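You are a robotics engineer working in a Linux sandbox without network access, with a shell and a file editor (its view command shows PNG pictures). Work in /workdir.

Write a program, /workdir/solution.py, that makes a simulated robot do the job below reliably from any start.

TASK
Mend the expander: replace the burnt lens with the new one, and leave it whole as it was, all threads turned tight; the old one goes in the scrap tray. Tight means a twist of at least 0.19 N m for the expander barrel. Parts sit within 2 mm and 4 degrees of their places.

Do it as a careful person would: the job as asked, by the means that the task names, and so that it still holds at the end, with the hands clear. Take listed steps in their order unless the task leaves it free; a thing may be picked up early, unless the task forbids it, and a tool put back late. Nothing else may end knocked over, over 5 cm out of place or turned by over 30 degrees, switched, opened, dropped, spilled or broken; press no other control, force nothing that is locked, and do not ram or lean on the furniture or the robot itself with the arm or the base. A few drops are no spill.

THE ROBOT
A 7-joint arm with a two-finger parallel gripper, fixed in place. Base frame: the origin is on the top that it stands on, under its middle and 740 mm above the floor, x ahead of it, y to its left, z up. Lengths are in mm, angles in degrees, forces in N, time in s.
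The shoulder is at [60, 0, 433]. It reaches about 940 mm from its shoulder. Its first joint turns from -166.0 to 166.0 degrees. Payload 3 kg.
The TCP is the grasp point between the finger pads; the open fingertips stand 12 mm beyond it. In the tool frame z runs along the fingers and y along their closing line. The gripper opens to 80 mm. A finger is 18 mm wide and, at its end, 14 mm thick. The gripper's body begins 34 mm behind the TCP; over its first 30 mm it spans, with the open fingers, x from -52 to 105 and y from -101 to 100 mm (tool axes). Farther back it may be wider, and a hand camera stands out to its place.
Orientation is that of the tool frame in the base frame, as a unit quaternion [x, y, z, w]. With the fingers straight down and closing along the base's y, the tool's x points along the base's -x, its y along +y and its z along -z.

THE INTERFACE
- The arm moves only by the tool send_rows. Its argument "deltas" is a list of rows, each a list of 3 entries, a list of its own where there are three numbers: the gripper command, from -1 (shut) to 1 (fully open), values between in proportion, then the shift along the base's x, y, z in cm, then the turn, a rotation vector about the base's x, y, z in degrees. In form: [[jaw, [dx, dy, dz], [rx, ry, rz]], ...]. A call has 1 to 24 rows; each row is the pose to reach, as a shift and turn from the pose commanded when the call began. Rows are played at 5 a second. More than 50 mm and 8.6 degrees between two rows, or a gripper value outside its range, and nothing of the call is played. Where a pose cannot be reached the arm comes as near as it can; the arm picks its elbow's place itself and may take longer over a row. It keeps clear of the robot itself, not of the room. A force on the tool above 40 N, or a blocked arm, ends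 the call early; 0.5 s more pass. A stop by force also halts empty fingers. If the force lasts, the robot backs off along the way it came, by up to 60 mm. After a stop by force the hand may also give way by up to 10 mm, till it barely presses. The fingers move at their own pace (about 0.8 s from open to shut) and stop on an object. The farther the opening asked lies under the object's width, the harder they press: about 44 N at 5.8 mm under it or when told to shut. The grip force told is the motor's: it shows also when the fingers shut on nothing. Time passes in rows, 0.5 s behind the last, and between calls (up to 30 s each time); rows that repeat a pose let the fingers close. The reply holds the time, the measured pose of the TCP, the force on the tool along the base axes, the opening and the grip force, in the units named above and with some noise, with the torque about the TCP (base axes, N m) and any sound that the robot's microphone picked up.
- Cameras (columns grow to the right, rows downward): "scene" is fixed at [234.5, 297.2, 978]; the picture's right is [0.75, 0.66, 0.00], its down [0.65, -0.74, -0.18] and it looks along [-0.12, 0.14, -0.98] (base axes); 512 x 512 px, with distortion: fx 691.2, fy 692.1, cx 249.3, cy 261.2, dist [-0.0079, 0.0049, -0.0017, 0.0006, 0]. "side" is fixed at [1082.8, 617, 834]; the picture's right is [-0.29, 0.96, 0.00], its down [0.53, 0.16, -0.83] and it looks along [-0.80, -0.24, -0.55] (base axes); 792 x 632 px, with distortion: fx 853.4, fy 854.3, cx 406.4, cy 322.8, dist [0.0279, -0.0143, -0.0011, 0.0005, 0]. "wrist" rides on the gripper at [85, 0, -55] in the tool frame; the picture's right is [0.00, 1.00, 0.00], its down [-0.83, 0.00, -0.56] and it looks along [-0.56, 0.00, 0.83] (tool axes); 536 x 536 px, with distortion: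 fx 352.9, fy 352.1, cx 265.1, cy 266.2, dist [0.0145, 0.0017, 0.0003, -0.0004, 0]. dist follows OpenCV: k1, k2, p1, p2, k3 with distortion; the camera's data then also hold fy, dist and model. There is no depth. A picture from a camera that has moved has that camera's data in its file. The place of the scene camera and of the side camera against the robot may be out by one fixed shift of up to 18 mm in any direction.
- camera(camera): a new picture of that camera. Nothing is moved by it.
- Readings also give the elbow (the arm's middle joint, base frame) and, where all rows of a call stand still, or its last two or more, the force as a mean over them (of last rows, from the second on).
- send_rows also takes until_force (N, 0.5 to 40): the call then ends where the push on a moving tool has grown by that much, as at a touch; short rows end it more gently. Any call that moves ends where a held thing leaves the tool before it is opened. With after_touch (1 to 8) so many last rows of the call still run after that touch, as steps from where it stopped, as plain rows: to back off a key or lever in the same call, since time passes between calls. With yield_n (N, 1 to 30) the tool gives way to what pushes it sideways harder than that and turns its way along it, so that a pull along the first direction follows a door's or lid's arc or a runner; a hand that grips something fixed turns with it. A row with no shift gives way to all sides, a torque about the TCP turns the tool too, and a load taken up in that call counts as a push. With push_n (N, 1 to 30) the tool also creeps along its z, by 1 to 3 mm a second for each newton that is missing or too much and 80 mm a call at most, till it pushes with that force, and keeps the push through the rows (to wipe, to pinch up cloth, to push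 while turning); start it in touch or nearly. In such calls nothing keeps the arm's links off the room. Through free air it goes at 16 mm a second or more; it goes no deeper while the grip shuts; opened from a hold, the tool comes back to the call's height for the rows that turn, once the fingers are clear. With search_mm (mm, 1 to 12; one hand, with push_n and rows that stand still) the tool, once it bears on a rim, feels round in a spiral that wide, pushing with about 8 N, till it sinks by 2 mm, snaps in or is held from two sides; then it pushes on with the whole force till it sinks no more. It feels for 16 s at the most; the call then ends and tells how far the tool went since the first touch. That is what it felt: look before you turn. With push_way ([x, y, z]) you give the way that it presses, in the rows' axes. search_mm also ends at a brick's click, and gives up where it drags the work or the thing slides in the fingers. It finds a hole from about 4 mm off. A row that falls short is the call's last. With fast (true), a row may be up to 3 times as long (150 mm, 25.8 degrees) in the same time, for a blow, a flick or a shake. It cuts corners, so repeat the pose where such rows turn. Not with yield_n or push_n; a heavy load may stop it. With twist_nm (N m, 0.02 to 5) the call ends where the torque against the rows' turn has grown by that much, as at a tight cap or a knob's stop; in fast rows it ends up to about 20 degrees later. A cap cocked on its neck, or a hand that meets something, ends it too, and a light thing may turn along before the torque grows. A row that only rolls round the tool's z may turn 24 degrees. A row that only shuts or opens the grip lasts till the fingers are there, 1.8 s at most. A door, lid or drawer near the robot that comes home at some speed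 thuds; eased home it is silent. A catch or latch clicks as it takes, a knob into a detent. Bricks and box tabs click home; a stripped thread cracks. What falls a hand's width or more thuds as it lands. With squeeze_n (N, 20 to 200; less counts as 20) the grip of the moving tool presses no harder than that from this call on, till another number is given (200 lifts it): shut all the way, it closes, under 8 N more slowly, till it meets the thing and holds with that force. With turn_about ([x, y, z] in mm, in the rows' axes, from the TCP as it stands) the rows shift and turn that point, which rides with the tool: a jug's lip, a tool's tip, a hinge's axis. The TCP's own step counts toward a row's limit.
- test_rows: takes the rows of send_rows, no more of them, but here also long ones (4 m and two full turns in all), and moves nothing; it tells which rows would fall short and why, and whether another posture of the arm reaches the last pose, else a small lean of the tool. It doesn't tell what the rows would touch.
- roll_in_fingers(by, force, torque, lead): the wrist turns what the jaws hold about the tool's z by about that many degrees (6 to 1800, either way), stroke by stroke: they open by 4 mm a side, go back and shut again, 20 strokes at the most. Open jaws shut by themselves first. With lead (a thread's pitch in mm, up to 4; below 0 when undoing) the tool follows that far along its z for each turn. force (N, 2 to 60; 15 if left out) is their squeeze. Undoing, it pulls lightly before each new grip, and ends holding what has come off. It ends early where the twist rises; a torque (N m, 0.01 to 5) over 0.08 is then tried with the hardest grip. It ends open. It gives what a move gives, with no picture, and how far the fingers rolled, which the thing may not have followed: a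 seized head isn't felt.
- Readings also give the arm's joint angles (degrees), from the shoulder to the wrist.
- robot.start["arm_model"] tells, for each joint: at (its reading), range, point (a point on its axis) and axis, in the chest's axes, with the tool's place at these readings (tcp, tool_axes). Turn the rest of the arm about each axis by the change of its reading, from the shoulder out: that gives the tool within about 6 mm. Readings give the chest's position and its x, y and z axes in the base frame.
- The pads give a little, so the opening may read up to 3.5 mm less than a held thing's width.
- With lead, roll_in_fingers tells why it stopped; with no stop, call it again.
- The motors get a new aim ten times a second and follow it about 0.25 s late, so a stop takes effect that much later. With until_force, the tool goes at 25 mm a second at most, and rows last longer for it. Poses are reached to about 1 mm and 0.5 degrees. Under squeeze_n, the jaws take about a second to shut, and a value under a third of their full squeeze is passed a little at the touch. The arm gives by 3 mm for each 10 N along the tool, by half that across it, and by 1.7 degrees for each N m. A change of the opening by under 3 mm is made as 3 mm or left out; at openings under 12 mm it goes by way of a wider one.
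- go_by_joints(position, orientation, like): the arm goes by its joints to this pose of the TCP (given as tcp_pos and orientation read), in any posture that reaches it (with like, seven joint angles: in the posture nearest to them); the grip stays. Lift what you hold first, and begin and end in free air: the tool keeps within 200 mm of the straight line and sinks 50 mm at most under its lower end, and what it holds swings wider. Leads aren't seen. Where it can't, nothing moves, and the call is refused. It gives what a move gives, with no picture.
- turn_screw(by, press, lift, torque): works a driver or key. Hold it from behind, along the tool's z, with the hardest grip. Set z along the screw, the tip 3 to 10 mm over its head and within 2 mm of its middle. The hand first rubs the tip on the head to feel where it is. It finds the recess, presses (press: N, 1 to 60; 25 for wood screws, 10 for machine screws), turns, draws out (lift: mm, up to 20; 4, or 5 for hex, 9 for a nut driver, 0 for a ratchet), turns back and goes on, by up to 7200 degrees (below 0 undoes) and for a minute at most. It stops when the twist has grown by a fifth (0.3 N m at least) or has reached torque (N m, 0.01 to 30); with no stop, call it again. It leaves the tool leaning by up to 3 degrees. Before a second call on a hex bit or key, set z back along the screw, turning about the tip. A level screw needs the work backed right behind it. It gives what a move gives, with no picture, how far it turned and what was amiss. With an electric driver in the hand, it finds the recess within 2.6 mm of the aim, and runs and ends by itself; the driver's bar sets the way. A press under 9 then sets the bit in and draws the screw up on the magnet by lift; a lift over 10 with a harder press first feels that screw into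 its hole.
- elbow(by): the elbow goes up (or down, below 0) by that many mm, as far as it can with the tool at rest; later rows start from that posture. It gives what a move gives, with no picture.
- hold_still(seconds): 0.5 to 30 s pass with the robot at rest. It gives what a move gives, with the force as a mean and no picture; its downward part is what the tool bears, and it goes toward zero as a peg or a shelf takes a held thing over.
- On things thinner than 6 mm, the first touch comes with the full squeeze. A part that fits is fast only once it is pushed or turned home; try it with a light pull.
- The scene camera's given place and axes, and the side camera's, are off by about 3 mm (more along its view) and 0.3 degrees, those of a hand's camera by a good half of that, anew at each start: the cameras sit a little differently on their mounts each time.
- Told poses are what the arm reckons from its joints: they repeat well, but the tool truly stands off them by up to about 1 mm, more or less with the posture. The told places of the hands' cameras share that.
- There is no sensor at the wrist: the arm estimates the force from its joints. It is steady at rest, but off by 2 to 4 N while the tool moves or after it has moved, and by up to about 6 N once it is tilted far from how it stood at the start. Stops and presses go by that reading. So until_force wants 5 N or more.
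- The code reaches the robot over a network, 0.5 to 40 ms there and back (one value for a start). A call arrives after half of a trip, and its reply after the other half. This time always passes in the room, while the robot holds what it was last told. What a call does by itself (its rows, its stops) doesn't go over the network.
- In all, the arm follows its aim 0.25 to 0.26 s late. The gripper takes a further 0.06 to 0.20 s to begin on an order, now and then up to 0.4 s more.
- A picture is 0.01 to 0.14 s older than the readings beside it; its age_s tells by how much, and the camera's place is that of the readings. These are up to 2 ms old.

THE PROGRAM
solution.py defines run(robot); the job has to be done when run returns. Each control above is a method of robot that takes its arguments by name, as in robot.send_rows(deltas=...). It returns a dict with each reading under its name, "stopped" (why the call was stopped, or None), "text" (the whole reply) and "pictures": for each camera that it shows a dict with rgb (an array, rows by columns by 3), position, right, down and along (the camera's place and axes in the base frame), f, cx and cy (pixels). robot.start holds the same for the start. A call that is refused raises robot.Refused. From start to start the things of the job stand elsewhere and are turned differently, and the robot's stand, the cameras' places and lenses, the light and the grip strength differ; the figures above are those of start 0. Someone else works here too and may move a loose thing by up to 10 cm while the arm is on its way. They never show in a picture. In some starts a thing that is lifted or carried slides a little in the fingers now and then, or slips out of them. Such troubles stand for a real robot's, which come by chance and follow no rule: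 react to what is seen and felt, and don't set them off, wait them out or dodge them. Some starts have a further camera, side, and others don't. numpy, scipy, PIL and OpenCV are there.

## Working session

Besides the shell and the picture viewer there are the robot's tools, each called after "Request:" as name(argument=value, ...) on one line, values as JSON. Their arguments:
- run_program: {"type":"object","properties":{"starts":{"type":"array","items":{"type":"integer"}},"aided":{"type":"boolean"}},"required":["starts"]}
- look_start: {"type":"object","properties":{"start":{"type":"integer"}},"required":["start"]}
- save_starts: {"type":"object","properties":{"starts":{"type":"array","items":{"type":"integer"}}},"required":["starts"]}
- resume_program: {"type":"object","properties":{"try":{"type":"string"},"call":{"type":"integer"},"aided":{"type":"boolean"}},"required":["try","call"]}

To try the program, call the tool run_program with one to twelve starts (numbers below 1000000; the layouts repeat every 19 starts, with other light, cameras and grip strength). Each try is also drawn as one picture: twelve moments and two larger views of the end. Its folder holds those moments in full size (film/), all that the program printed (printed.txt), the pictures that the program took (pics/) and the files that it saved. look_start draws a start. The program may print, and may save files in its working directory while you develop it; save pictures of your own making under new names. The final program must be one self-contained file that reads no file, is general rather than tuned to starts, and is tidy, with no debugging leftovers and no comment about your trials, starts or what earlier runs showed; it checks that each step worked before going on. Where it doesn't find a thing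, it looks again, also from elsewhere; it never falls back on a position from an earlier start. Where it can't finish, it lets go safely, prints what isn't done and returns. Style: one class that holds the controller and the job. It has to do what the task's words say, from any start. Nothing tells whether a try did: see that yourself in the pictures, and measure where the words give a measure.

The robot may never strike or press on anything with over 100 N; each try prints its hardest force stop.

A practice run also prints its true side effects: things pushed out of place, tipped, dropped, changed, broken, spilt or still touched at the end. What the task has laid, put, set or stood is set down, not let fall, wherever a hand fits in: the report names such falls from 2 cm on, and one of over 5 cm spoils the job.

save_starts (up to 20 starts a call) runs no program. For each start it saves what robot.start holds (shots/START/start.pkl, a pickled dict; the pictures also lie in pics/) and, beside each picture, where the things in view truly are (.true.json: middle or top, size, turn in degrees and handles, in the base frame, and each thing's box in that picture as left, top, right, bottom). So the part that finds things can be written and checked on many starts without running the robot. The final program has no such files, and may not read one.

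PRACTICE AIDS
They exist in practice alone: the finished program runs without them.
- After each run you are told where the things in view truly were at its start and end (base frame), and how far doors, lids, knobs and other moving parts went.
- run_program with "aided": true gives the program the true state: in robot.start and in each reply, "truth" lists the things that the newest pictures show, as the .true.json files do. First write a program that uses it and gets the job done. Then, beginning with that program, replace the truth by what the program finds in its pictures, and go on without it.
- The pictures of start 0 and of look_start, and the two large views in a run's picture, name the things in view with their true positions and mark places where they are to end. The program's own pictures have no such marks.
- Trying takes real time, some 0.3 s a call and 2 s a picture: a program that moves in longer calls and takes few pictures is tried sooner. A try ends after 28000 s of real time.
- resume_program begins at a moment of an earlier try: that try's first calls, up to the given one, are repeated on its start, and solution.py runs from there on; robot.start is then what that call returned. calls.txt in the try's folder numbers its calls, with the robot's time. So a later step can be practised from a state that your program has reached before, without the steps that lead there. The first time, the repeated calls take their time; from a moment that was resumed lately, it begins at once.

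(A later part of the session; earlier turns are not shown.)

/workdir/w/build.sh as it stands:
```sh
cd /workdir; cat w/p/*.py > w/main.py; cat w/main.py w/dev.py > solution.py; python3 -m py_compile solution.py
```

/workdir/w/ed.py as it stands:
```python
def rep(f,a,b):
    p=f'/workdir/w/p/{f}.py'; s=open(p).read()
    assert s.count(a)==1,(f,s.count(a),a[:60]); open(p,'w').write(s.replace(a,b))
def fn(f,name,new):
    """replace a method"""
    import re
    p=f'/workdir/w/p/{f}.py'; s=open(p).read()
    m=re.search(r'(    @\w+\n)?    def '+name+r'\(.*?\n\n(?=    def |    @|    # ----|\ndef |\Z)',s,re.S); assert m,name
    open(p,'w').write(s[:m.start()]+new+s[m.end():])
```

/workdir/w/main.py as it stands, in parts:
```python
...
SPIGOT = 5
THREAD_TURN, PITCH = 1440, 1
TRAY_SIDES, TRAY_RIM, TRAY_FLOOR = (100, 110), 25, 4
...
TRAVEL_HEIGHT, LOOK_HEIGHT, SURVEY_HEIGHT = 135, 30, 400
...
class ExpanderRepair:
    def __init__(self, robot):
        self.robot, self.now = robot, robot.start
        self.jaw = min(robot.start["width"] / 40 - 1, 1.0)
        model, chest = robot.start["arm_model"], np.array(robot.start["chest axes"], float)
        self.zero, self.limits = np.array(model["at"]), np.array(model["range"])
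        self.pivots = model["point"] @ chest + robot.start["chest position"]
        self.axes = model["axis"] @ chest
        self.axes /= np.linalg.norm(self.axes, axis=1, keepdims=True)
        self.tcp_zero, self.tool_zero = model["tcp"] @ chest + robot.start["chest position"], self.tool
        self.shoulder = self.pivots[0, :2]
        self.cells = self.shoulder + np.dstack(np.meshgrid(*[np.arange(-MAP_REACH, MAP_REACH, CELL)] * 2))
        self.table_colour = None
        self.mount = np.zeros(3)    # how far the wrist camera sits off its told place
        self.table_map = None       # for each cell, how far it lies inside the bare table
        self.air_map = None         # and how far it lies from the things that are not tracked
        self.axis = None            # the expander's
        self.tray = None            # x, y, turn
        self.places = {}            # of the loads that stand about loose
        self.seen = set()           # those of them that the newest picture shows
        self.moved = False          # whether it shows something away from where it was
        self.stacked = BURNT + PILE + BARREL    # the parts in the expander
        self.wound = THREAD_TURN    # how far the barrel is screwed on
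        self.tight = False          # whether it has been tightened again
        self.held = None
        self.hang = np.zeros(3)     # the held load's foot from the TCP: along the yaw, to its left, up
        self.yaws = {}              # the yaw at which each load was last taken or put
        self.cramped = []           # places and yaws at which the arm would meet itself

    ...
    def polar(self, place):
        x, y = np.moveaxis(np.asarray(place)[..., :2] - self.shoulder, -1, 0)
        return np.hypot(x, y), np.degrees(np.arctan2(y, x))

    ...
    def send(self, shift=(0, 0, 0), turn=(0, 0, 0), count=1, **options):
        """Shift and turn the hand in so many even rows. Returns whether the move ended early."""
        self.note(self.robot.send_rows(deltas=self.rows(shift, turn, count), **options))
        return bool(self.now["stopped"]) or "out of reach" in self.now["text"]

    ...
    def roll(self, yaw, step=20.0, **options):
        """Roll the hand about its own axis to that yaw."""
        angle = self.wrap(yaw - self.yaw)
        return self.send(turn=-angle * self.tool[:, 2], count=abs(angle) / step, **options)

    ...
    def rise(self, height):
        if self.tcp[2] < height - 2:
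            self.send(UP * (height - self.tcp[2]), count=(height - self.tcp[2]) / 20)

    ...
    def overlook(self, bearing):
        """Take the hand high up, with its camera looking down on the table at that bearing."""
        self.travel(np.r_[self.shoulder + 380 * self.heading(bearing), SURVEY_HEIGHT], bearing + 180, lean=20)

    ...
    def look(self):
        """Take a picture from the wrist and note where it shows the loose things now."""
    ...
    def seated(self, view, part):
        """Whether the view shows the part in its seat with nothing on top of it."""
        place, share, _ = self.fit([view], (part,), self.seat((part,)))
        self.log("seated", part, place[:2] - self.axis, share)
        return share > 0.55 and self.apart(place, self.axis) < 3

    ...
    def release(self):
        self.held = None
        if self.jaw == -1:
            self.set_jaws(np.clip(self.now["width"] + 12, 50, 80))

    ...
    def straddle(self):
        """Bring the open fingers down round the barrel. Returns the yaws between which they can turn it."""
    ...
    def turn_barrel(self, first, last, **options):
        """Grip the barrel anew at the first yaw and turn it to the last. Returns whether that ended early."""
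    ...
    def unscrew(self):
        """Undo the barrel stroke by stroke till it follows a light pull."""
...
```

```bash
cd /workdir; cat w/p/6find.py w/p/2see.py w/p/3arm.py; cat w/dev.py w/ed.py w/lg.sh w/tr.sh; ls runs | tail -5
```

```text
    # ---- keeping track of things ----

    def seat(self, load):
        unwound = PITCH * np.clip(THREAD_TURN - self.wound, 0, THREAD_TURN) / 360 if load == BARREL else 0
        return np.r_[self.axis, PARTS[load[0]]["seat"] + unwound]

    def in_tray(self, place):
        return self.apart(place, self.tray) < 50

    def grounded(self, place):
        """That place on the table, or on the tray's floor."""
        return np.r_[place[:2], TRAY_FLOOR * self.in_tray(place)]

    def missing(self):
        return set(PARTS).difference(self.stacked, self.held or (), *self.places)

    def unclaimed(self, load, place):
        """Whether something seen at that place can be the load rather than another known thing."""
        others = [self.axis] + [stand for other, stand in self.places.items() if other != load]
        return all(self.apart(place, other) > 35 for other in others) and self.read(self.table_map, place) > -25

    def look(self):
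        """Take a picture from the wrist and note where it shows the loose things now."""
        view = self.tinted(self.robot.camera(camera="wrist")["pictures"]["wrist"])
        self.seen, self.moved = set(), False
        tray = self.spot_tray(view)
        if tray is not None and self.apart(tray, self.tray) < 150:
            self.moved, self.tray = self.apart(tray, self.tray) > 12, tray
        for load, known in self.places.items():
            found = [place for _, place in self.spot([view], load, known[2])
                     if self.apart(place, known) < 125 and self.unclaimed(load, place)]
            if found:
                self.places[load] = self.grounded(min(found, key=lambda place: self.apart(place, known)))
                self.seen.add(load)
                self.moved |= self.apart(self.places[load], known) > 12
        return view

    def sweep(self):
        """Yield a growing list of views from high up, spreading out from where the scene camera looks."""
        scene = self.robot.start["pictures"]["scene"]
        aim = np.array(scene["position"]) - np.array(scene["along"]) * scene["position"][2] / scene["along"][2]
        pictures = []
        if self.tcp[2] < 2 * TRAVEL_HEIGHT:
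            self.rise(TRAVEL_HEIGHT)
            self.overlook(self.polar(self.tcp)[1])
        self.rise(SURVEY_HEIGHT)
        for turns in ((-22, 0, 22), (45, -45), (-70, 70), (11, -11)):
            for turn in turns:
                self.overlook(np.clip(self.polar(aim)[1] + turn, -150, 150))
                pictures.append(self.robot.camera(camera="wrist")["pictures"]["wrist"])
            if self.table_colour is None:
                middles = [picture["rgb"][40:330, 140:400] for picture in pictures]
                self.table_colour = np.median(middles, (0, 1, 2)).astype(np.float32)
            yield [self.tinted(picture) for picture in pictures]

    def survey(self):
        """Find the expander, the new lens, the tray and the bare table."""
        for views in self.sweep():
            barrels, lenses = self.spot(views, BARREL, PARTS["barrel"]["seat"]), self.spot(views, NEW, 0)
            trays = [tray for tray in map(self.spot_tray, views) if tray is not None]
            if barrels and lenses and trays:
                self.axis, self.places[NEW], self.tray = barrels[0][1][:2], lenses[0][1], trays[-1]
                self.map_table(views)
                return
        raise RuntimeError("the expander, the new lens and the tray were not all found")

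    def map_table(self, views):
        """Chart the table; the things that are tracked by name count as bare table."""
        bare, floor = np.any([self.plain_ground(view) for view in views], 0)
        ground = np.dstack([self.cells, np.zeros(bare.shape)])
        tracked = [(*self.axis, 0, 0, 0, 95, 100), (*self.places[NEW][:2], 0, 0, 0, 45, 100),
                   (*self.tray, 55, 55, 15, 100)]
        bare |= self.clearance(ground, tracked) < 0
        labels = cv2.connectedComponents(bare.astype(np.uint8))[1]
        bare = labels == labels.flat[self.apart(self.cells, self.axis).argmin()]
        self.table_map = self.depth(bare)
        self.air_map = self.depth(bare | floor | (self.clearance(ground, ROBOT_BLOCKS) < 30))

    def identify(self, views):
        """Enter the missing parts that the views show standing on the table, alone or piled."""
        finds = [(votes, load, place) for load in LOADS if set(load) <= self.missing()
                 for votes, place in self.spot(views, load, 0)]
        for _, load, place in sorted(finds, key=lambda find: -find[0]):
            if set(load) <= self.missing() and self.unclaimed(load, place):
                self.places[load] = self.grounded(place)
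                self.log("identified", load, place)

    def seated(self, view, part):
        """Whether the view shows the part in its seat with nothing on top of it."""
        place, share, _ = self.fit([view], (part,), self.seat((part,)))
        self.log("seated", part, place[:2] - self.axis, share)
        return share > 0.55 and self.apart(place, self.axis) < 3

    def take_stock(self):
        """After a mishap: free the hand, see what is in the expander and search for the rest."""
        if not self.held:
            self.release()
        self.rise(TRAVEL_HEIGHT)
        self.identify([self.look()])
        if self.held:
            self.park()
        self.hover(BARREL, self.seat(BARREL), np.mean(self.stroke()))
        view, loose = self.look(), sum(self.places, ())
        order = (NEW if BURNT in self.places or NEW[0] in self.stacked else BURNT) + PILE + BARREL
        order = order[:min([len(order)] + [order.index(part) for part in loose if part in order])]
        while order and not self.seated(view, order[-1]):
            order = order[:-1]
        self.stacked = order
        self.identify([view])
        if self.missing():
            for views in self.sweep():
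                self.identify(views)
                if not self.missing():
                    break
        self.log("stock", self.stacked, self.places)
        if self.missing() & set(WHOLE):
            raise RuntimeError("not found standing upright: " + ", ".join(sorted(self.missing())))

    def calibrate(self):
        """Find the camera's mount from views all round the bare stack."""
        (low, high), seat = self.stroke(), self.seat(PILE)
        middle, views = (low + high) / 2, []
        self.hover(PILE, seat, middle)
        for yaw, height in ((middle, 75), (low, LOOK_HEIGHT), (middle, LOOK_HEIGHT), (high, LOOK_HEIGHT)):
            self.move(seat + UP * (self.height(PILE) + height), yaw)
            views.append(self.look())
        place, share, mount = self.fit(views, PILE, seat, mount_play=3)
        self.log("calibrated", place[:2] - self.axis, share, mount)
        if share < 0.4:
            raise InterruptedError("the stack in the expander is not as it should be")
        self.mount = mount

    # ---- seeing ----

    def tinted(self, picture):
        """The picture with its brightness and colours reckoned against the table's."""
        colour = cv2.GaussianBlur(picture["rgb"].astype(np.float32), (0, 0), 0.8) / self.table_colour
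        colour /= np.percentile(colour.mean(2), 70)
        light = colour.mean(2)
        chroma = colour @ np.exp(2j * np.pi * np.arange(3) / 3) / (light + 0.08)
        maps = {"black": np.log(0.85 / (light + 0.02)) / 1.2}
        for name, (hue, low, full) in COLOURS.items():
            turned = chroma * np.exp(-1j * np.radians(hue))
            maps[name] = (turned.real - abs(turned.imag) - low) / (full - low)
        maps = {name: np.clip(value, 0, 1).astype(np.float32) for name, value in maps.items()}
        return dict(picture, light=light, chroma=chroma, **maps)

    def project(self, view, points, mount=0.0):
        """Pixels of points; mount is a further shift of the camera along its own axes."""
        axes = np.array([view["right"], view["down"], view["along"]])
        x, y, z = np.moveaxis((points - view["position"]) @ axes.T - self.mount - mount, -1, 0)
        z = np.maximum(z, 1)
        x, y = np.clip(x / z, -2, 2), np.clip(y / z, -2, 2)
        k1, k2, p1, p2, k3 = view.get("dist", [0] * 5)
        r2 = x * x + y * y
        gain = 1 + r2 * (k1 + r2 * (k2 + r2 * k3))
        return np.stack([
            view["cx"] + view["f"] * (x * gain + 2 * p1 * x * y + p2 * (r2 + 2 * x * x)),
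            view["cy"] + view.get("fy", view["f"]) * (y * gain + 2 * p2 * x * y + p1 * (r2 + 2 * y * y))], -1)

    @staticmethod
    def sample(image, pixels, outside=0.0):
        return cv2.remap(image.astype(np.float32), pixels.astype(np.float32), None, cv2.INTER_LINEAR,
                         borderValue=outside)

    def plan(self, view, image, z):
        """The image as it falls on the level z, in the cells of the map."""
        return self.sample(image, self.project(view, np.dstack([self.cells, np.full(self.cells.shape[:2], z)])))

    def fit(self, views, load, place, mount_play=0.0):
        """Fit the outline of the load, standing near that place, to its colour edges.

        Returns its place, the share of its top part's outline that was seen, and the shift of the
        camera's mount, which is fitted along if it is given some play.
        """
        ways, rim = self.heading(np.arange(0, 360, 5)), np.c_[self.heading(np.arange(0, 360, 3)), np.zeros(120)]
        sections, first = self.sections(load), np.r_[place, 0, 0, 0]

        def outline(guess):
            return np.array([[self.project(
                view, guess[:3] + np.vstack([radius * rim + low * UP, radius * rim + high * UP]), guess[3:])
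                for _, radius, low, high in sections] for view in views])

        def extents(guess):
            return (outline(guess) @ ways.T).max(2).ravel()

        play = np.array([20, 20, 0] + [mount_play] * 3)
        guess, free = first.copy(), np.flatnonzero(play)
        stiffness = np.diag(1.0 / np.square(play[free]))
        for reach in (14, 7, 4, 4):
            points = outline(guess)
            outermost = (points @ ways.T).argmax(2)
            shown = outermost < len(rim)
            shown[:, -1] = True
            steps = np.arange(-reach - 1.5, reach + 1.6, 0.5)
            lines = np.take_along_axis(points, outermost[..., None], 2)[..., None, :] + ways[:, None] * steps[:, None]
            profiles = np.array([[self.sample(view[section[0]], line, np.nan)
                                  for section, line in zip(sections, across)] for view, across in zip(views, lines)])
            falls = np.nan_to_num(profiles[..., :-6] - profiles[..., 6:]).reshape(-1, len(steps) - 6)
            peak = np.maximum(falls - 0.7 * falls.max(1, keepdims=True), 0)
            peak *= abs(steps[3:-3] - steps[3:-3][falls.argmax(1), None]) < 2.5
            edges = extents(guess) + peak @ steps[3:-3] / (peak.sum(1) + 1e-9)
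            sharp = np.clip(falls.max(1) / 0.1 - 1, 0, 1) * shown.ravel()
            for _ in range(3):
                misses = edges - extents(guess)
                slopes = np.array([(extents(guess + 0.1 * np.eye(6)[k]) - edges + misses) / 0.1 for k in free])
                weighted = slopes * sharp / (1 + (3 * misses / reach) ** 2)
                guess[free] += np.linalg.solve(weighted @ slopes.T + stiffness,
                                               weighted @ misses - stiffness @ (guess - first)[free])
        tolerance = 1 + 0.013 * np.ptp(points[:, -1, :, 0], axis=1).mean()
        hits = (sharp * (abs(edges - extents(guess)) < tolerance)).reshape(shown.shape)
        return guess[:3], hits[:, -1].mean(), guess[3:]

    def spot(self, views, load, foot):
        """Where the views show the load upright on the level foot: (votes, place), the surest first."""
        colour, radius, _, top = self.sections(load)[-1]
        out = np.hypot(*np.mgrid[-20:21, -20:21]) * CELL
        face, around = abs(out - radius + 4) < 3, abs(out - radius - 6) < 3
        finds = []
        for view in views:
            scores = cv2.filter2D(self.plan(view, view[colour], foot + top), -1,
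                                  face / face.sum() - around / around.sum())
            peaks = (scores > 0.2) & (scores == cv2.dilate(scores, np.ones((15, 15), np.uint8)))
            for cell in self.cells[peaks][np.argsort(-scores[peaks])[:6]]:
                place, share, _ = self.fit([view], load, [*cell, foot])
                if share > 0.55 and self.glass_fits(view, load, place):
                    finds.append((share, place))
        finds = [(sum(share * max(1 - (self.apart(place, other) / 20) ** 2, 0) for share, other in finds), place)
                 for _, place in finds]
        return sorted((find for find in finds if len(views) == 1 or find[0] > 1), key=lambda find: -find[0])

    def glass_fits(self, view, load, place):
        """False for the wrong one of the red lenses: the burnt glass is brown in its middle, the new one blue."""
        glass = place + np.dstack([*np.mgrid[-5:6, -5:6], np.full((11, 11), 12)])
        brown = np.median(self.sample(view["chroma"].real, self.project(view, glass)))
        return not (load == NEW and brown > -0.06 or load == BURNT and brown < -0.2)

    def slide(self, view, part, place, most):
        """How far under that place the view shows the part's foot, if it shows the part within most of it."""
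        colour, edge = PARTS[part]["band"]
        facing = np.degrees(np.arctan2(*(view["position"] - place)[1::-1]))
        arc = np.c_[PARTS[part]["radius"] * self.heading(facing + np.arange(-35, 36, 5)), np.full(15, edge)]
        slides = np.arange(-8, max(most, 0) + 3, 0.25)
        profile = self.sample(view[colour], self.project(view, place + arc - UP * slides[:, None, None])).mean(1)
        steps = np.correlate(profile, np.r_[np.ones(12), 0, -np.ones(12)] / 12) - 0.005 * abs(slides[12:-12])
        return slides[12:-12][steps.argmax()] if steps.max() > 0.2 else None

    def spot_tray(self, view):
        """The tray's middle and the heading of its sides, if the view shows it whole."""
        yellow = (self.plan(view, view["yellow"], TRAY_RIM) > 0.5).astype(np.uint8)
        yellow = cv2.morphologyEx(yellow, cv2.MORPH_OPEN, np.ones((3, 3), np.uint8))
        for contour in cv2.findContours(yellow, cv2.RETR_EXTERNAL, cv2.CHAIN_APPROX_SIMPLE)[0]:
            middle, sides, turn = cv2.minAreaRect(self.cells[contour[:, 0, 1], contour[:, 0, 0]].astype(np.float32))
            filled = cv2.contourArea(contour) * CELL ** 2 > 0.7 * np.prod(sides)
            if filled and np.all(abs(np.sort(sides) - TRAY_SIDES - 4) < 14):
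                return np.r_[middle, turn]
        return None

    def plain_ground(self, view):
        """The cells where the view shows bare table, and those where it shows the floor beyond its edge."""
        chroma = cv2.GaussianBlur(np.dstack([view["chroma"].real, view["chroma"].imag]), (0, 0), 2)
        light = cv2.GaussianBlur(np.log(view["light"] + 0.05), (0, 0), 1)
        plain = cv2.morphologyEx(light, cv2.MORPH_GRADIENT, np.ones((3, 3), np.uint8)) < 0.07
        beige = (np.linalg.norm(chroma, axis=2) < 0.09) & (view["light"] > 0.4)
        table, floor, rest = (self.plan(view, mask, 0) for mask in (plain & beige, plain & ~beige, ~plain | beige))
        table = self.depth(self.depth(table > 0.9) > 15) > -15
        floor = (floor > 0.9) & (self.depth(rest < 0.1) > 45)
        return table, self.depth(floor) > -60

    # ---- the arm's postures ----

    def forward(self, angles):
        """TCP, tool axes, and a point on each joint's axis and its direction, for rows of joint angles."""
        turn, shift = np.tile(np.eye(3), (len(angles), 1, 1)), np.zeros((len(angles), 3))
        pivots, axes = [], []
        for pivot, axis, change in zip(self.pivots, self.axes, (angles - self.zero).T):
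            pivots.append(turn @ pivot + shift)
            axes.append(turn @ axis)
            turn = turn @ Rotation.from_rotvec(np.outer(change, axis), degrees=True).as_matrix()
            shift = pivots[-1] - turn @ pivot
        return turn @ self.tcp_zero + shift, turn @ self.tool_zero, np.stack(pivots, 1), np.stack(axes, 1)

    def posture(self, place, yaw, lean=0.0):
        """Joint angles for a pose. Close to the robot the wrist has to stand beyond the hand."""
        reach, bearing = self.polar(place)
        angles = np.array(CLOSE_POSTURE if reach < CLOSE_REACH and not lean else FAR_POSTURE, float)
        angles[[0, 6]] += bearing, bearing - yaw
        for _ in range(40):
            tcp, tool, pivots, axes = (value[0] for value in self.forward(angles[None]))
            miss = np.r_[place - tcp, 200 * Rotation.from_matrix(self.upright(yaw, lean) @ tool.T).as_rotvec()]
            slopes = np.hstack([np.cross(axes, tcp - pivots), 200 * axes])
            slopes[4] = 0
            step = np.degrees(slopes @ np.linalg.solve(slopes.T @ slopes + 25 * np.eye(6), miss))
            angles += step / max(1, abs(step).max() / 15)
            if abs(step).max() < 0.02:
                break
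        middle = self.limits[6].mean()
        angles[6] = middle + self.wrap(angles[6] - middle)
        return angles



# ---- dev ----
import pickle, time, traceback
np.set_printoptions(precision=2, suppress=True, linewidth=220)
class Proxy:
    def __init__(s, robot):
        s.r = robot; s.start = robot.start; s.Refused = robot.Refused; s.n = 0; s.t0 = time.time(); s.pics = []; s.f = open('trace.txt', 'w'); s.truth = {}; s.path = []; s.last = robot.start
        for t in robot.start.get('truth', []) or []: s.truth[t['name']] = t
    def __getattr__(s, name):
        def call(**kw):
            s.n += 1
            try: rep = getattr(s.r, name)(**kw)
            except s.Refused as e:
                print(s.n, name, 'REFUSED', e, file=s.f); raise
            opt = {k: v for k, v in kw.items() if k not in ('deltas', 'position', 'orientation', 'like')}
            if 'deltas' in kw: opt['rows'] = (len(kw['deltas']), round(kw['deltas'][-1][0], 2), np.round(np.array(kw['deltas'][-1][1]) * 10, 1).tolist(), np.round(kw['deltas'][-1][2], 1).tolist())
            if name == 'camera':
                s.pics.append((s.n, rep, s.last))
                ch = []
                for t in rep.get('truth', []) or []:
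                    o = s.truth.get(t['name']); s.truth[t['name']] = t
                    if 'centre' in t and (o is None or o['centre'] != t['centre'] or o['tilt'] != t['tilt']): ch.append((t['name'], t['centre'], t['tilt']))
                print(s.n, 'camera', ch, file=s.f)
            elif 'tcp_pos' in rep:
                m = Rotation.from_quat(rep['orientation']).as_matrix()
                extra = [l for l in rep['text'].split('\n') if not l.startswith('stop') and l.split(':')[0] not in ('mean force', 'time_s', 'tcp_pos', 'orientation', 'contact_force', 'wrist_torque', 'width', 'finger_force', 'joint angles', 'elbow', "joints allow a turn about the tool's z of", 'taken', 'chest position', 'chest axes')]
                line = f"{s.n} {name[:4]} {opt} R{time.time()-s.t0:.0f} t{rep['time_s']} p{rep['tcp_pos']} yaw {np.degrees(np.arctan2(m[0,1],-m[1,1])):.1f} tilt {np.degrees(np.arccos(min(1,-m[2,2]))):.1f} F{rep['contact_force']} T{rep['wrist_torque']} w{rep['width']} {rep['finger_force']} q{[int(v) for v in rep['joint angles']]} {rep['stopped'] or ''} {extra or ''}"
                print(line, file=s.f)
                if any('first touch' not in l for l in extra) or (rep['stopped'] and 'asked' not in rep['stopped']): print('  !', s.n, name[:4], rep['tcp_pos'], (rep['stopped'] or '')[:90], str(extra)[-110:])
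                s.path.append((s.n, name, s.last['joint angles'], rep['joint angles'], rep['width'])); s.last = rep
            else: print(s.n, name, opt, rep['text'], file=s.f)
            s.f.flush()
            return rep
        return call
_run = run
def _log(self, *a):
    a = [round(float(v), 2) if isinstance(v, (float, np.floating)) else v for v in a]
    print('  #', *a, file=self.robot.f)
ExpanderRepair.log = _log
def run(robot):
    p = Proxy(robot)
    try: _run(p)
    except Exception: print(traceback.format_exc()[-300:]); print(traceback.format_exc(), file=p.f); p.camera(camera='wrist'); p.hold_still(seconds=2); p.camera(camera='wrist')
    finally:
        p.f.close(); pickle.dump(dict(pics=[(n, {k: v for k, v in r.items() if k != 'pictures'}, {c: {k: v for k, v in q.items() if k != 'rgb'} for c, q in r['pictures'].items()}, l) for n, r, l in p.pics], path=p.path, truth=p.truth), open('log.pkl', 'wb'))
def rep(f,a,b):
    p=f'/workdir/w/p/{f}.py'; s=open(p).read()
    assert s.count(a)==1,(f,s.count(a),a[:60]); open(p,'w').write(s.replace(a,b))
def fn(f,name,new):
    """replace a method"""
    import re
    p=f'/workdir/w/p/{f}.py'; s=open(p).read()
    m=re.search(r'(    @\w+\n)?    def '+name+r'\(.*?\n\n(?=    def |    @|    # ----|\ndef |\Z)',s,re.S); assert m,name
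    open(p,'w').write(s[:m.start()]+new+s[m.end():])
# lg.sh RUN : log lines
awk '/^[0-9]+ /{n=$1} /^  #/ && !/centre|pull|stroke/{print n, $0}' /workdir/runs/$1/trace.txt | sed -E 's/ +/ /g; s/; the commanded.*//' | cut -c1-${2:-130}
# tr.sh RUN lo hi [width] : compact trace between call numbers
awk -v lo=$2 -v hi=$3 '/^[0-9]+ /{n=$1} n>=lo && n<=hi' /workdir/runs/$1/trace.txt | sed -E "s/send \{/{/; s/'rows': //; s/'until_force'/uf/; s/out of reach, approached as far as the arm can//; s/; the commanded pose.*//; s/the force on the tool changed by as much as was asked/FORCE/; s/ T\[[^]]*\]//; s/, \[-?0\.[0-9], -?0\.[0-9], -?0\.[0-9]\]\)/)/; s/, /,/g" | cut -c1-${4:-170}
023_start9
024_start0
024_start3
025_start0
025_start3
```

```bash
cd /workdir; grep -il crack runs/*/trace.txt runs/*/printed.txt; ls runs/025_start3; sed -n '/^def _run/,$p' solution.py | tail -45; cat runs/025_start3/printed.txt | cut -c1-200 | tail -60
```

```text
calls.txt
film
film.png
log.pkl
pics
printed.txt
solution.py
trace.txt
def _run(robot):
    e = ExpanderRepair(robot); e.survey(); low, high = e.straddle()
    def tr():
        r = robot.camera(camera='wrist'); return 'B%.0f' % [t['yaw'] for t in r['truth'] if t['name'] == 'expander barrel'][0]
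    def tw(th, step, ang=20):
        y = e.yaw; s = e.roll(y - ang, step=step, twist_nm=th); return '%s%.1f(%.2f)' % ('S' if s else '-', e.wrap(y - e.yaw), e.now['wrist_torque'][2])
    def plain(a):
        y = e.yaw; e.send(turn=a * e.tool[:, 2], count=abs(a) / 1.5); return 'P%.1f(%.2f)' % (e.wrap(y - e.yaw), e.now['wrist_torque'][2])
    def away():
        e.grip(BARREL); y = e.yaw; out = [tr()]
        for k in range(7):
            e.send(turn=-0.5 * e.tool[:, 2]); out.append('%.1f:%.2f' % (e.wrap(e.yaw - y), e.now['wrist_torque'][2]))
        e.roll(e.yaw + 40); e.release(); e.grip(BARREL)
        print('   away', *out)
    e.roll((low + high) / 2 - 20); print(tr()); away()
    print('fast', tw(0.5, 15, 90), tr(), 'slow', tw(0.5, 1.5), tr(), e.release(), tr()); away()
    print('fast', tw(0.5, 15, 90), tr(), 'slow', tw(0.5, 1.5), tr(), plain(3), tr(), e.release(), tr()); away()
    print('mid', tw(0.5, 4, 70), tr(), 'slow', tw(0.5, 1.5), tr(), plain(3), tr(), e.release(), tr()); away()
    print('slow', tw(0.3, 2, 48), tr(), e.release(), tr()); away()
    print('fast', tw(0.25, 15, 90), tr(), 'slow', tw(0.3, 1.5), tr(), plain(2), tr(), e.release(), tr()); away()
    e.release(); e.rise(150)
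B0
   away B0 0.3:-0.40 0.8:0.20 1.3:0.22 1.8:-0.20 2.2:-0.34 2.6:0.34 3.0:0.08
fast S51.6(-0.23) B8 slow -19.9(0.35) B0 None B0
   away B0 0.5:-0.41 0.9:-0.34 1.7:-0.36 2.1:-0.19 2.5:0.38 3.0:0.41 3.4:0.24
fast S48.1(0.37) B11 slow -19.2(0.41) B0 P2.3(0.99) B0 None B0
   away B0 0.0:0.01 0.4:0.01 1.0:-0.20 1.4:-0.27 1.8:-0.29 2.3:-0.14 2.9:-0.32
mid S40.9(-0.07) B0 slow S0.6(-0.18) B0 P1.2(0.79) B0 None B0
   away B0 0.1:-0.06 0.7:-0.21 0.9:-0.22 1.6:-0.45 2.3:-0.24 2.4:-0.16 3.1:-0.08
slow S28.8(-0.15) B11 None B11
   away B11 0.5:-0.35 0.9:-0.28 1.3:0.32 1.9:0.15 2.2:0.01 2.6:-0.26 3.3:-0.27
fast S48.3(-0.24) B8 slow S5.0(-0.22) B3 P0.9(0.30) B2 None B2
   away B2 0.0:-0.30 0.6:-0.22 0.9:-0.10 1.3:-0.11 1.9:-0.28 2.5:-0.19 3.1:-0.11
```

```bash
cd /workdir; grep -E "^[0-9]+ send" runs/025_start3/trace.txt | sed -E "s/ R[0-9]+ t[0-9.]+//; s/ q\[[^]]*\]//; s/'rows': //" | cut -c1-220 | sed -n 1,60p; cat runs/025_start0/printed.txt | cut -c1-200 | tail -14
```

```text
1 send {(6, 1.0, [0.0, 0.0, 110.7], [0.0, 0.0, 0.0])} p[235.8, 393.7, 399.9] yaw 179.8 tilt 0.0 F[-0.2, 0.0, -0.7] T[0.01, -0.15, 0.07] w79.9 0.1  
8 send {(2, 0.65, [0.0, 0.0, 0.0], [0.0, 0.0, 0.0])} p[381.7, 201.8, 399.9] yaw -147.9 tilt 20.0 F[1.2, -1.0, -1.1] T[0.18, 0.02, -0.23] w65.9 0.0  
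13 send {'until_force': 8, (10, 0.65, [2.0, -0.1, -49.9], [-0.1, -0.0, 0.2])} p[279.8, 147.6, 87.2] yaw 38.7 tilt 0.1 F[0.2, -1.3, 0.3] T[0.16, -0.06, 0.15] w65.9 0.1  
14 send {(2, 0.65, [0.0, 0.0, 0.0], [-0.0, -0.0, -20.3])} p[280.5, 146.7, 87.5] yaw 17.8 tilt 0.3 F[-0.2, 0.1, 0.6] T[0.07, -0.29, 0.04] w65.9 0.1  
16 send {'squeeze_n': 40, (2, -1.0, [0.0, 0.0, 0.0], [0.0, 0.0, 0.0])} p[280.5, 146.6, 87.5] yaw 18.4 tilt 0.3 F[4.0, -9.6, -0.1] T[0.14, 0.01, -0.19] w53.8 24.2  
18 send {(1, -1.0, [0.0, 0.0, 0.0], [0.0, 0.0, 0.5])} p[280.5, 146.6, 87.5] yaw 18.8 tilt 0.3 F[3.6, -10.0, -1.0] T[0.46, 0.08, -0.4] w53.8 24.2  
19 send {(1, -1.0, [0.0, 0.0, 0.0], [0.0, 0.0, 0.5])} p[280.5, 146.5, 87.5] yaw 19.2 tilt 0.2 F[-0.2, -0.2, 5.1] T[0.06, -0.1, 0.2] w53.8 24.0  
20 send {(1, -1.0, [0.0, 0.0, 0.0], [0.0, 0.0, 0.5])} p[280.4, 146.5, 87.4] yaw 19.7 tilt 0.2 F[0.7, -2.5, 0.0] T[-0.22, -0.35, 0.22] w53.8 24.0  
21 send {(1, -1.0, [0.0, 0.0, 0.0], [0.0, 0.0, 0.5])} p[280.4, 146.5, 87.4] yaw 20.2 tilt 0.3 F[3.1, -8.8, 0.1] T[0.19, -0.05, -0.2] w53.8 24.1  
22 send {(1, -1.0, [0.0, 0.0, 0.0], [0.0, 0.0, 0.5])} p[280.4, 146.5, 87.4] yaw 20.6 tilt 0.3 F[1.2, -5.6, 3.8] T[0.52, 0.22, -0.34] w53.8 24.5  
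23 send {(1, -1.0, [0.0, 0.0, 0.0], [0.0, 0.0, 0.5])} p[280.4, 146.4, 87.4] yaw 21.0 tilt 0.2 F[-0.7, 1.4, 2.8] T[-0.16, -0.14, 0.34] w53.8 24.2  
24 send {(1, -1.0, [0.0, 0.0, 0.0], [0.0, 0.0, 0.5])} p[280.3, 146.4, 87.3] yaw 21.5 tilt 0.3 F[1.3, -4.0, -0.7] T[-0.21, -0.34, 0.08] w53.8 23.9  
25 send {(2, -1.0, [0.0, 0.0, 0.0], [0.0, 0.2, 40.0])} p[280.2, 146.5, 87.3] yaw 61.5 tilt 0.3 F[3.7, -4.0, 0.0] T[0.54, 0.44, -0.07] w53.8 23.7  
26 send {(2, np.float64(0.64), [0.0, 0.0, 0.0], [0.0, 0.0, 0.0])} p[280.2, 146.4, 87.2] yaw 61.7 tilt 0.3 F[0.5, -0.6, -0.3] T[0.16, -0.13, -0.01] w65.7 0.0  
27 send {'squeeze_n': 40, (2, -1.0, [0.0, 0.0, 0.0], [0.0, 0.0, 0.0])} p[280.2, 146.4, 87.3] yaw 61.7 tilt 0.3 F[1.2, -1.2, -0.2] T[0.17, 0.02, -0.05] w53.8 23.7  
28 send {'twist_nm': 0.5, (6, -1.0, [0.0, 0.0, 0.0], [-0.2, -0.3, -90.0])} p[280.9, 146.7, 86.7] yaw 10.1 tilt 0.3 F[5.7, -3.2, -0.9] T[0.65, 0.03, -0.23] w53.8 24.1 stopped in row 5: the torque grew by the amount asked;
30 send {'twist_nm': 0.5, (14, -1.0, [0.0, 0.0, 0.0], [-0.1, -0.0, -20.0])} p[279.5, 146.8, 86.7] yaw -9.8 tilt 0.7 F[-1.4, -1.3, 4.3] T[-0.2, 0.1, 0.35] w53.2 22.2  
32 send {(2, np.float64(0.63), [0.0, 0.0, 0.0], [0.0, 0.0, 0.0])} p[279.5, 146.8, 86.6] yaw -9.9 tilt 0.7 F[0.7, -0.1, -1.5] T[-0.15, 0.15, 0.0] w65.2 0.1  
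34 send {'squeeze_n': 40, (2, -1.0, [0.0, 0.0, 0.0], [0.0, 0.0, 0.0])} p[279.4, 146.9, 86.5] yaw -10.0 tilt 0.9 F[-1.9, -0.3, 7.4] T[0.03, -0.16, 0.15] w53.1 24.2  
36 send {(1, -1.0, [0.0, 0.0, 0.0], [0.0, -0.0, 0.5])} p[279.4, 146.9, 86.5] yaw -9.5 tilt 0.9 F[-2.7, -0.8, -4.6] T[0.27, 0.04, -0.41] w53.1 23.0  
37 send {(1, -1.0, [0.0, 0.0, 0.0], [0.0, -0.0, 0.5])} p[279.5, 146.9, 86.4] yaw -9.1 tilt 0.9 F[-1.6, -3.5, -1.4] T[0.5, 0.0, -0.34] w53.1 23.8  
38 send {(1, -1.0, [0.0, 0.0, 0.0], [0.0, -0.0, 0.5])} p[279.6, 146.8, 86.4] yaw -8.3 tilt 1.0 F[0.1, 1.5, -0.4] T[0.39, 0.03, -0.36] w52.9 24.1  
39 send {(1, -1.0, [0.0, 0.0, 0.0], [0.0, -0.0, 0.5])} p[279.6, 146.8, 86.4] yaw -7.9 tilt 0.7 F[-2.9, -5.5, -0.5] T[-0.45, -0.24, -0.19] w52.9 24.0  
40 send {(1, -1.0, [0.0, 0.0, 0.0], [0.0, -0.0, 0.5])} p[279.6, 146.8, 86.4] yaw -7.5 tilt 0.7 F[-4.1, -3.3, 7.0] T[-0.35, -0.13, 0.38] w52.9 24.3  
41 send {(1, -1.0, [0.0, 0.0, 0.0], [0.0, -0.0, 0.5])} p[279.6, 146.8, 86.4] yaw -7.0 tilt 0.7 F[-3.9, -2.3, 9.4] T[-0.45, -0.21, 0.41] w52.9 23.5  
42 send {(1, -1.0, [0.0, 0.0, 0.0], [0.0, -0.0, 0.5])} p[279.6, 146.8, 86.4] yaw -6.5 tilt 0.7 F[-3.4, -0.7, 8.8] T[-0.19, -0.36, 0.24] w52.9 23.4  
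43 send {(2, -1.0, [0.0, 0.0, 0.0], [0.5, -0.1, 40.0])} p[279.7, 146.4, 86.6] yaw 33.7 tilt 0.3 F[0.2, -4.7, -1.0] T[0.41, 0.24, -0.2] w52.9 24.0  
44 send {(2, np.float64(0.62), [0.0, 0.0, 0.0], [0.0, 0.0, 0.0])} p[279.8, 146.4, 86.6] yaw 33.8 tilt 0.3 F[-0.2, -1.0, -0.6] T[-0.07, -0.04, -0.04] w65.0 0.1  
45 send {'squeeze_n': 40, (2, -1.0, [0.0, 0.0, 0.0], [0.0, 0.0, 0.0])} p[279.7, 146.4, 86.5] yaw 33.8 tilt 0.3 F[-2.5, 2.4, 6.7] T[-0.07, -0.27, -0.08] w52.9 24.1  
46 send {'twist_nm': 0.5, (6, -1.0, [0.0, 0.0, 0.0], [-0.5, -0.2, -90.0])} p[279.6, 146.9, 86.5] yaw -14.2 tilt 0.2 F[-0.1, 1.9, -0.5] T[0.35, -0.23, 0.37] w53.8 24.4 stopped in row 5: the torque grew by the amount asked
48 send {'twist_nm': 0.5, (14, -1.0, [0.0, 0.0, 0.0], [-0.1, 0.0, -20.0])} p[278.5, 147.8, 86.1] yaw -33.5 tilt 0.3 F[-0.2, 3.1, 0.7] T[0.32, 0.0, 0.41] w52.9 24.1  
50 send {(2, -1.0, [0.0, 0.0, 0.0], [-0.0, 0.0, -3.0])} p[278.9, 147.5, 86.1] yaw -35.7 tilt 0.1 F[-1.2, 0.8, 2.3] T[0.01, -0.3, 0.99] w53.1 23.9  
52 send {(2, np.float64(0.63), [0.0, 0.0, 0.0], [0.0, 0.0, 0.0])} p[279.4, 146.7, 86.2] yaw -36.7 tilt 0.1 F[0.6, -1.1, -1.1] T[0.06, -0.2, 0.07] w65.1 0.0  
54 send {'squeeze_n': 40, (2, -1.0, [0.0, 0.0, 0.0], [0.0, 0.0, 0.0])} p[279.7, 147.0, 86.3] yaw -36.7 tilt 0.0 F[1.2, -0.9, -1.4] T[-0.04, 0.24, -0.14] w53.3 24.5  
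56 send {(1, -1.0, [0.0, 0.0, 0.0], [-0.0, 0.0, 0.5])} p[279.7, 147.0, 86.3] yaw -36.7 tilt 0.1 F[-0.4, -0.9, 0.1] T[0.27, -0.31, 0.01] w53.3 23.9  
57 send {(1, -1.0, [0.0, 0.0, 0.0], [0.0, -0.0, 0.5])} p[279.7, 147.0, 86.3] yaw -36.4 tilt 0.1 F[-1.0, -1.7, 2.3] T[0.34, -0.32, 0.01] w53.3 23.5  
58 send {(1, -1.0, [0.0, 0.0, 0.0], [0.0, -0.0, 0.5])} p[279.7, 147.0, 86.3] yaw -35.7 tilt 0.0 F[-1.3, -2.6, 1.8] T[0.19, -0.07, -0.2] w53.2 24.0  
59 send {(1, -1.0, [0.0, 0.0, 0.0], [-0.0, 0.0, 0.5])} p[279.7, 147.0, 86.3] yaw -35.3 tilt 0.1 F[-1.0, -2.3, -1.0] T[0.2, 0.09, -0.27] w53.2 23.5  
60 send {(1, -1.0, [0.0, 0.0, 0.0], [0.0, -0.0, 0.5])} p[279.6, 147.1, 86.4] yaw -34.9 tilt 0.1 F[-0.7, -2.0, -1.0] T[-0.05, 0.28, -0.29] w53.1 23.8  
61 send {(1, -1.0, [0.0, 0.0, 0.0], [-0.0, -0.0, 0.5])} p[279.6, 147.1, 86.4] yaw -34.4 tilt 0.1 F[-2.2, -3.0, 2.7] T[0.14, -0.14, -0.14] w53.1 23.6  
62 send {(1, -1.0, [0.0, 0.0, 0.0], [0.0, -0.0, 0.5])} p[279.6, 147.0, 86.4] yaw -33.8 tilt 0.1 F[-2.8, -3.8, -1.0] T[-0.08, 0.0, -0.32] w53.1 22.8  
63 send {(2, -1.0, [0.0, 0.0, 0.0], [0.1, -0.0, 40.0])} p[279.4, 146.6, 86.6] yaw 6.3 tilt 0.3 F[0.9, -0.1, 0.0] T[0.63, 0.09, -0.05] w52.9 23.1  
64 send {(2, np.float64(0.62), [0.0, 0.0, 0.0], [0.0, 0.0, 0.0])} p[279.4, 146.7, 86.7] yaw 6.3 tilt 0.3 F[0.2, -0.8, -0.3] T[0.04, 0.0, -0.04] w65.0 0.1  
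65 send {'squeeze_n': 40, (2, -1.0, [0.0, 0.0, 0.0], [0.0, 0.0, 0.0])} p[279.4, 146.6, 86.7] yaw 6.4 tilt 0.2 F[2.5, -4.4, -3.8] T[0.2, 0.14, -0.08] w52.9 23.8  
66 send {'twist_nm': 0.5, (18, -1.0, [0.0, 0.0, 0.0], [-0.3, -0.0, -70.0])} p[279.5, 147.1, 86.4] yaw -34.4 tilt 0.3 F[-0.6, -1.0, 1.8] T[-0.25, 0.18, -0.07] w52.9 24.3 stopped in row 12: the torque grew by the amount as
68 send {'twist_nm': 0.5, (14, -1.0, [0.0, 0.0, 0.0], [-0.1, 0.1, -20.0])} p[279.5, 147.1, 86.4] yaw -35.0 tilt 0.3 F[-1.4, -0.4, 2.5] T[-0.04, -0.08, -0.18] w53.1 23.6 stopped in row 3: the torque grew by the amount ask
70 send {(2, -1.0, [0.0, 0.0, 0.0], [-0.0, 0.0, -3.0])} p[279.4, 147.2, 86.4] yaw -36.2 tilt 0.4 F[2.1, 1.9, -0.7] T[-0.03, 0.1, 0.79] w53.2 23.5  
72 send {(2, np.float64(0.63), [0.0, 0.0, 0.0], [0.0, 0.0, 0.0])} p[279.3, 147.2, 86.4] yaw -37.7 tilt 0.3 F[-0.4, 0.8, -0.3] T[-0.07, -0.17, 0.05] w65.2 0.0  
74 send {'squeeze_n': 40, (2, -1.0, [0.0, 0.0, 0.0], [0.0, 0.0, 0.0])} p[279.3, 147.3, 86.2] yaw -37.6 tilt 0.3 F[-1.1, -0.7, 3.7] T[0.12, -0.39, 0.33] w53.3 24.8  
76 send {(1, -1.0, [0.0, 0.0, 0.0], [0.0, -0.0, 0.5])} p[279.3, 147.2, 86.2] yaw -37.4 tilt 0.2 F[-1.5, -1.7, 2.6] T[-0.32, -0.16, -0.06] w53.3 24.1  
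77 send {(1, -1.0, [0.0, 0.0, 0.0], [0.0, -0.0, 0.5])} p[279.3, 147.3, 86.2] yaw -36.8 tilt 0.3 F[-1.8, -1.2, 3.2] T[0.27, -0.42, -0.21] w53.3 23.9  
78 send {(1, -1.0, [0.0, 0.0, 0.0], [0.0, -0.0, 0.5])} p[279.3, 147.3, 86.2] yaw -36.6 tilt 0.1 F[0.5, 0.8, -0.1] T[0.19, -0.09, -0.22] w53.3 24.2  
79 send {(1, -1.0, [0.0, 0.0, 0.0], [0.0, -0.0, 0.5])} p[279.3, 147.2, 86.2] yaw -36.0 tilt 0.1 F[0.1, -0.3, -0.2] T[-0.1, 0.07, -0.45] w53.3 24.0  
80 send {(1, -1.0, [0.0, 0.0, 0.0], [0.0, -0.0, 0.5])} p[279.3, 147.2, 86.2] yaw -35.3 tilt 0.1 F[-1.6, -2.2, 2.7] T[-0.19, -0.07, -0.24] w53.3 23.7  
81 send {(1, -1.0, [0.0, 0.0, 0.0], [0.0, -0.0, 0.5])} p[279.3, 147.2, 86.2] yaw -35.2 tilt 0.1 F[-1.5, -1.6, 3.4] T[0.04, -0.25, -0.16] w53.3 23.6  
82 send {(1, -1.0, [0.0, 0.0, 0.0], [0.0, -0.0, 0.5])} p[279.3, 147.2, 86.2] yaw -34.4 tilt 0.1 F[-0.9, -0.6, 0.8] T[0.3, -0.37, -0.08] w53.2 23.6  
83 send {(2, -1.0, [0.0, 0.0, 0.0], [0.1, -0.0, 40.0])} p[279.2, 146.6, 86.5] yaw 6.3 tilt 0.4 F[-1.8, -0.9, -1.2] T[0.41, -0.01, 0.01] w53.2 23.3  
84 send {(2, np.float64(0.63), [0.0, 0.0, 0.0], [0.0, 0.0, 0.0])} p[279.2, 146.5, 86.5] yaw 5.8 tilt 0.2 F[0.2, -0.5, -1.2] T[0.04, -0.08, 0.05] w65.2 0.1  
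85 send {'squeeze_n': 40, (2, -1.0, [0.0, 0.0, 0.0], [0.0, 0.0, 0.0])} p[280.1, 146.7, 86.4] yaw 5.8 tilt 0.1 F[2.0, -6.6, -0.8] T[-0.49, 0.11, -0.13] w53.1 23.9  
86 send {'twist_nm': 0.3, (24, -1.0, [0.0, 0.0, 0.0], [0.0, -0.1, -48.0])} p[279.9, 146.8, 86.5] yaw -23.0 tilt 0.0 F[2.5, 1.1, -2.1] T[0.2, -0.14, -0.15] w52.9 22.8 stopped in row 16: the torque grew by the amount asked
B45
   away B45 0.3:0.26 0.8:0.21 1.1:0.26 1.6:0.10 2.1:0.06 2.5:0.08 3.0:0.19
fast S44.5(0.25) B46 slow S2.0(0.47) B45 None B45
   away B45 0.3:0.37 0.7:-0.42 1.1:-0.50 1.7:0.26 2.4:0.27 2.7:-0.41 3.1:0.09
fast S42.4(0.32) B57 slow S13.0(0.00) B45 P2.0(0.27) B45 None B45
   away B45 -0.2:0.86 -0.1:-0.06 0.4:0.64 0.8:0.79 1.3:0.04 1.8:-0.34 2.2:0.23
mid S40.1(0.81) B45 slow S-0.1(0.30) B45 P2.2(1.03) B45 None B45
   away B45 -0.3:-0.13 -0.3:0.28 0.4:0.65 0.7:0.08 1.3:-0.22 1.7:-0.32 1.9:-0.23
  ! 86 send [93.2, 298.2, 81.1] stopped in row 11: the force on the tool passed its limit at 40 N (the readings are from a []
slow S17.0(0.17) B66 None B67
   away B66 0.9:-0.16 0.9:0.15 1.3:-0.20 2.0:-0.31 2.8:0.21 3.0:0.09 3.4:-0.25
fast S61.8(-0.28) B49 slow S3.1(0.49) B45 P1.1(1.21) B45 None B45
  ! 117 send [91.5, 298.1, 76.6] stopped in row 1: the force on the tool passed its limit at 40 N (the readings are from af []
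   away B45 -0.8:-0.10 -0.6:-0.36 -0.1:-0.27 -0.1:0.77 0.4:-0.43 0.7:0.39 1.1:-0.40
```

```bash
cd /workdir/w; cat > e.py <<'EOF'
from ed import *
fn('7job','tighten','''    def wrench(self, first):
        """Turn the barrel slowly to its stop and lean on it. Returns the twist that it stands."""
        self.turn_barrel(first, first - 45, step=4, twist_nm=FIRM_TWIST)
        self.roll(self.yaw - 3, step=1.5)
        twists = [self.now["wrist_torque"][2]]
        for _ in range(4):
            self.send()
            twists.append(self.now["wrist_torque"][2])
        self.log("twist", self.wound, twists)
        return np.mean(twists)

    def tighten(self):
        """Screw the barrel on, quickly at first, till it has gone all the way and stands a firm twist."""
        low, high = self.straddle()
        for _ in range(60):
            left = THREAD_TURN - 30 - self.wound
            if left < 10:
                break
            self.turn_barrel(high, max(low, high - left), step=15, twist_nm=FIRM_TWIST)
        self.tight = left < 10 and any(self.wrench(high) > 0.4 for _ in range(12))
        self.release()
        if not self.tight:
            self.unscrew()
            raise InterruptedError("the barrel did not go home")
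        self.rise(TRAVEL_HEIGHT)
        if not self.seated(self.look(), "barrel"):
            raise InterruptedError("the barrel does not sit in its place")
        self.overlook(self.polar(self.axis)[1])
        self.look()

''')
rep('0head','THREAD_TURN, PITCH = 1440, 1','THREAD_TURN, PITCH, FIRM_TWIST = 1440, 1, 0.5')
rep('0head','''        self.tight = False ''','''        self.stroke_start = None    # TCP and yaw at which the last stroke on it began
        self.tight = False ''')
EOF
python3 e.py; cd ..; sh w/build.sh
```

```text
(no output)
```

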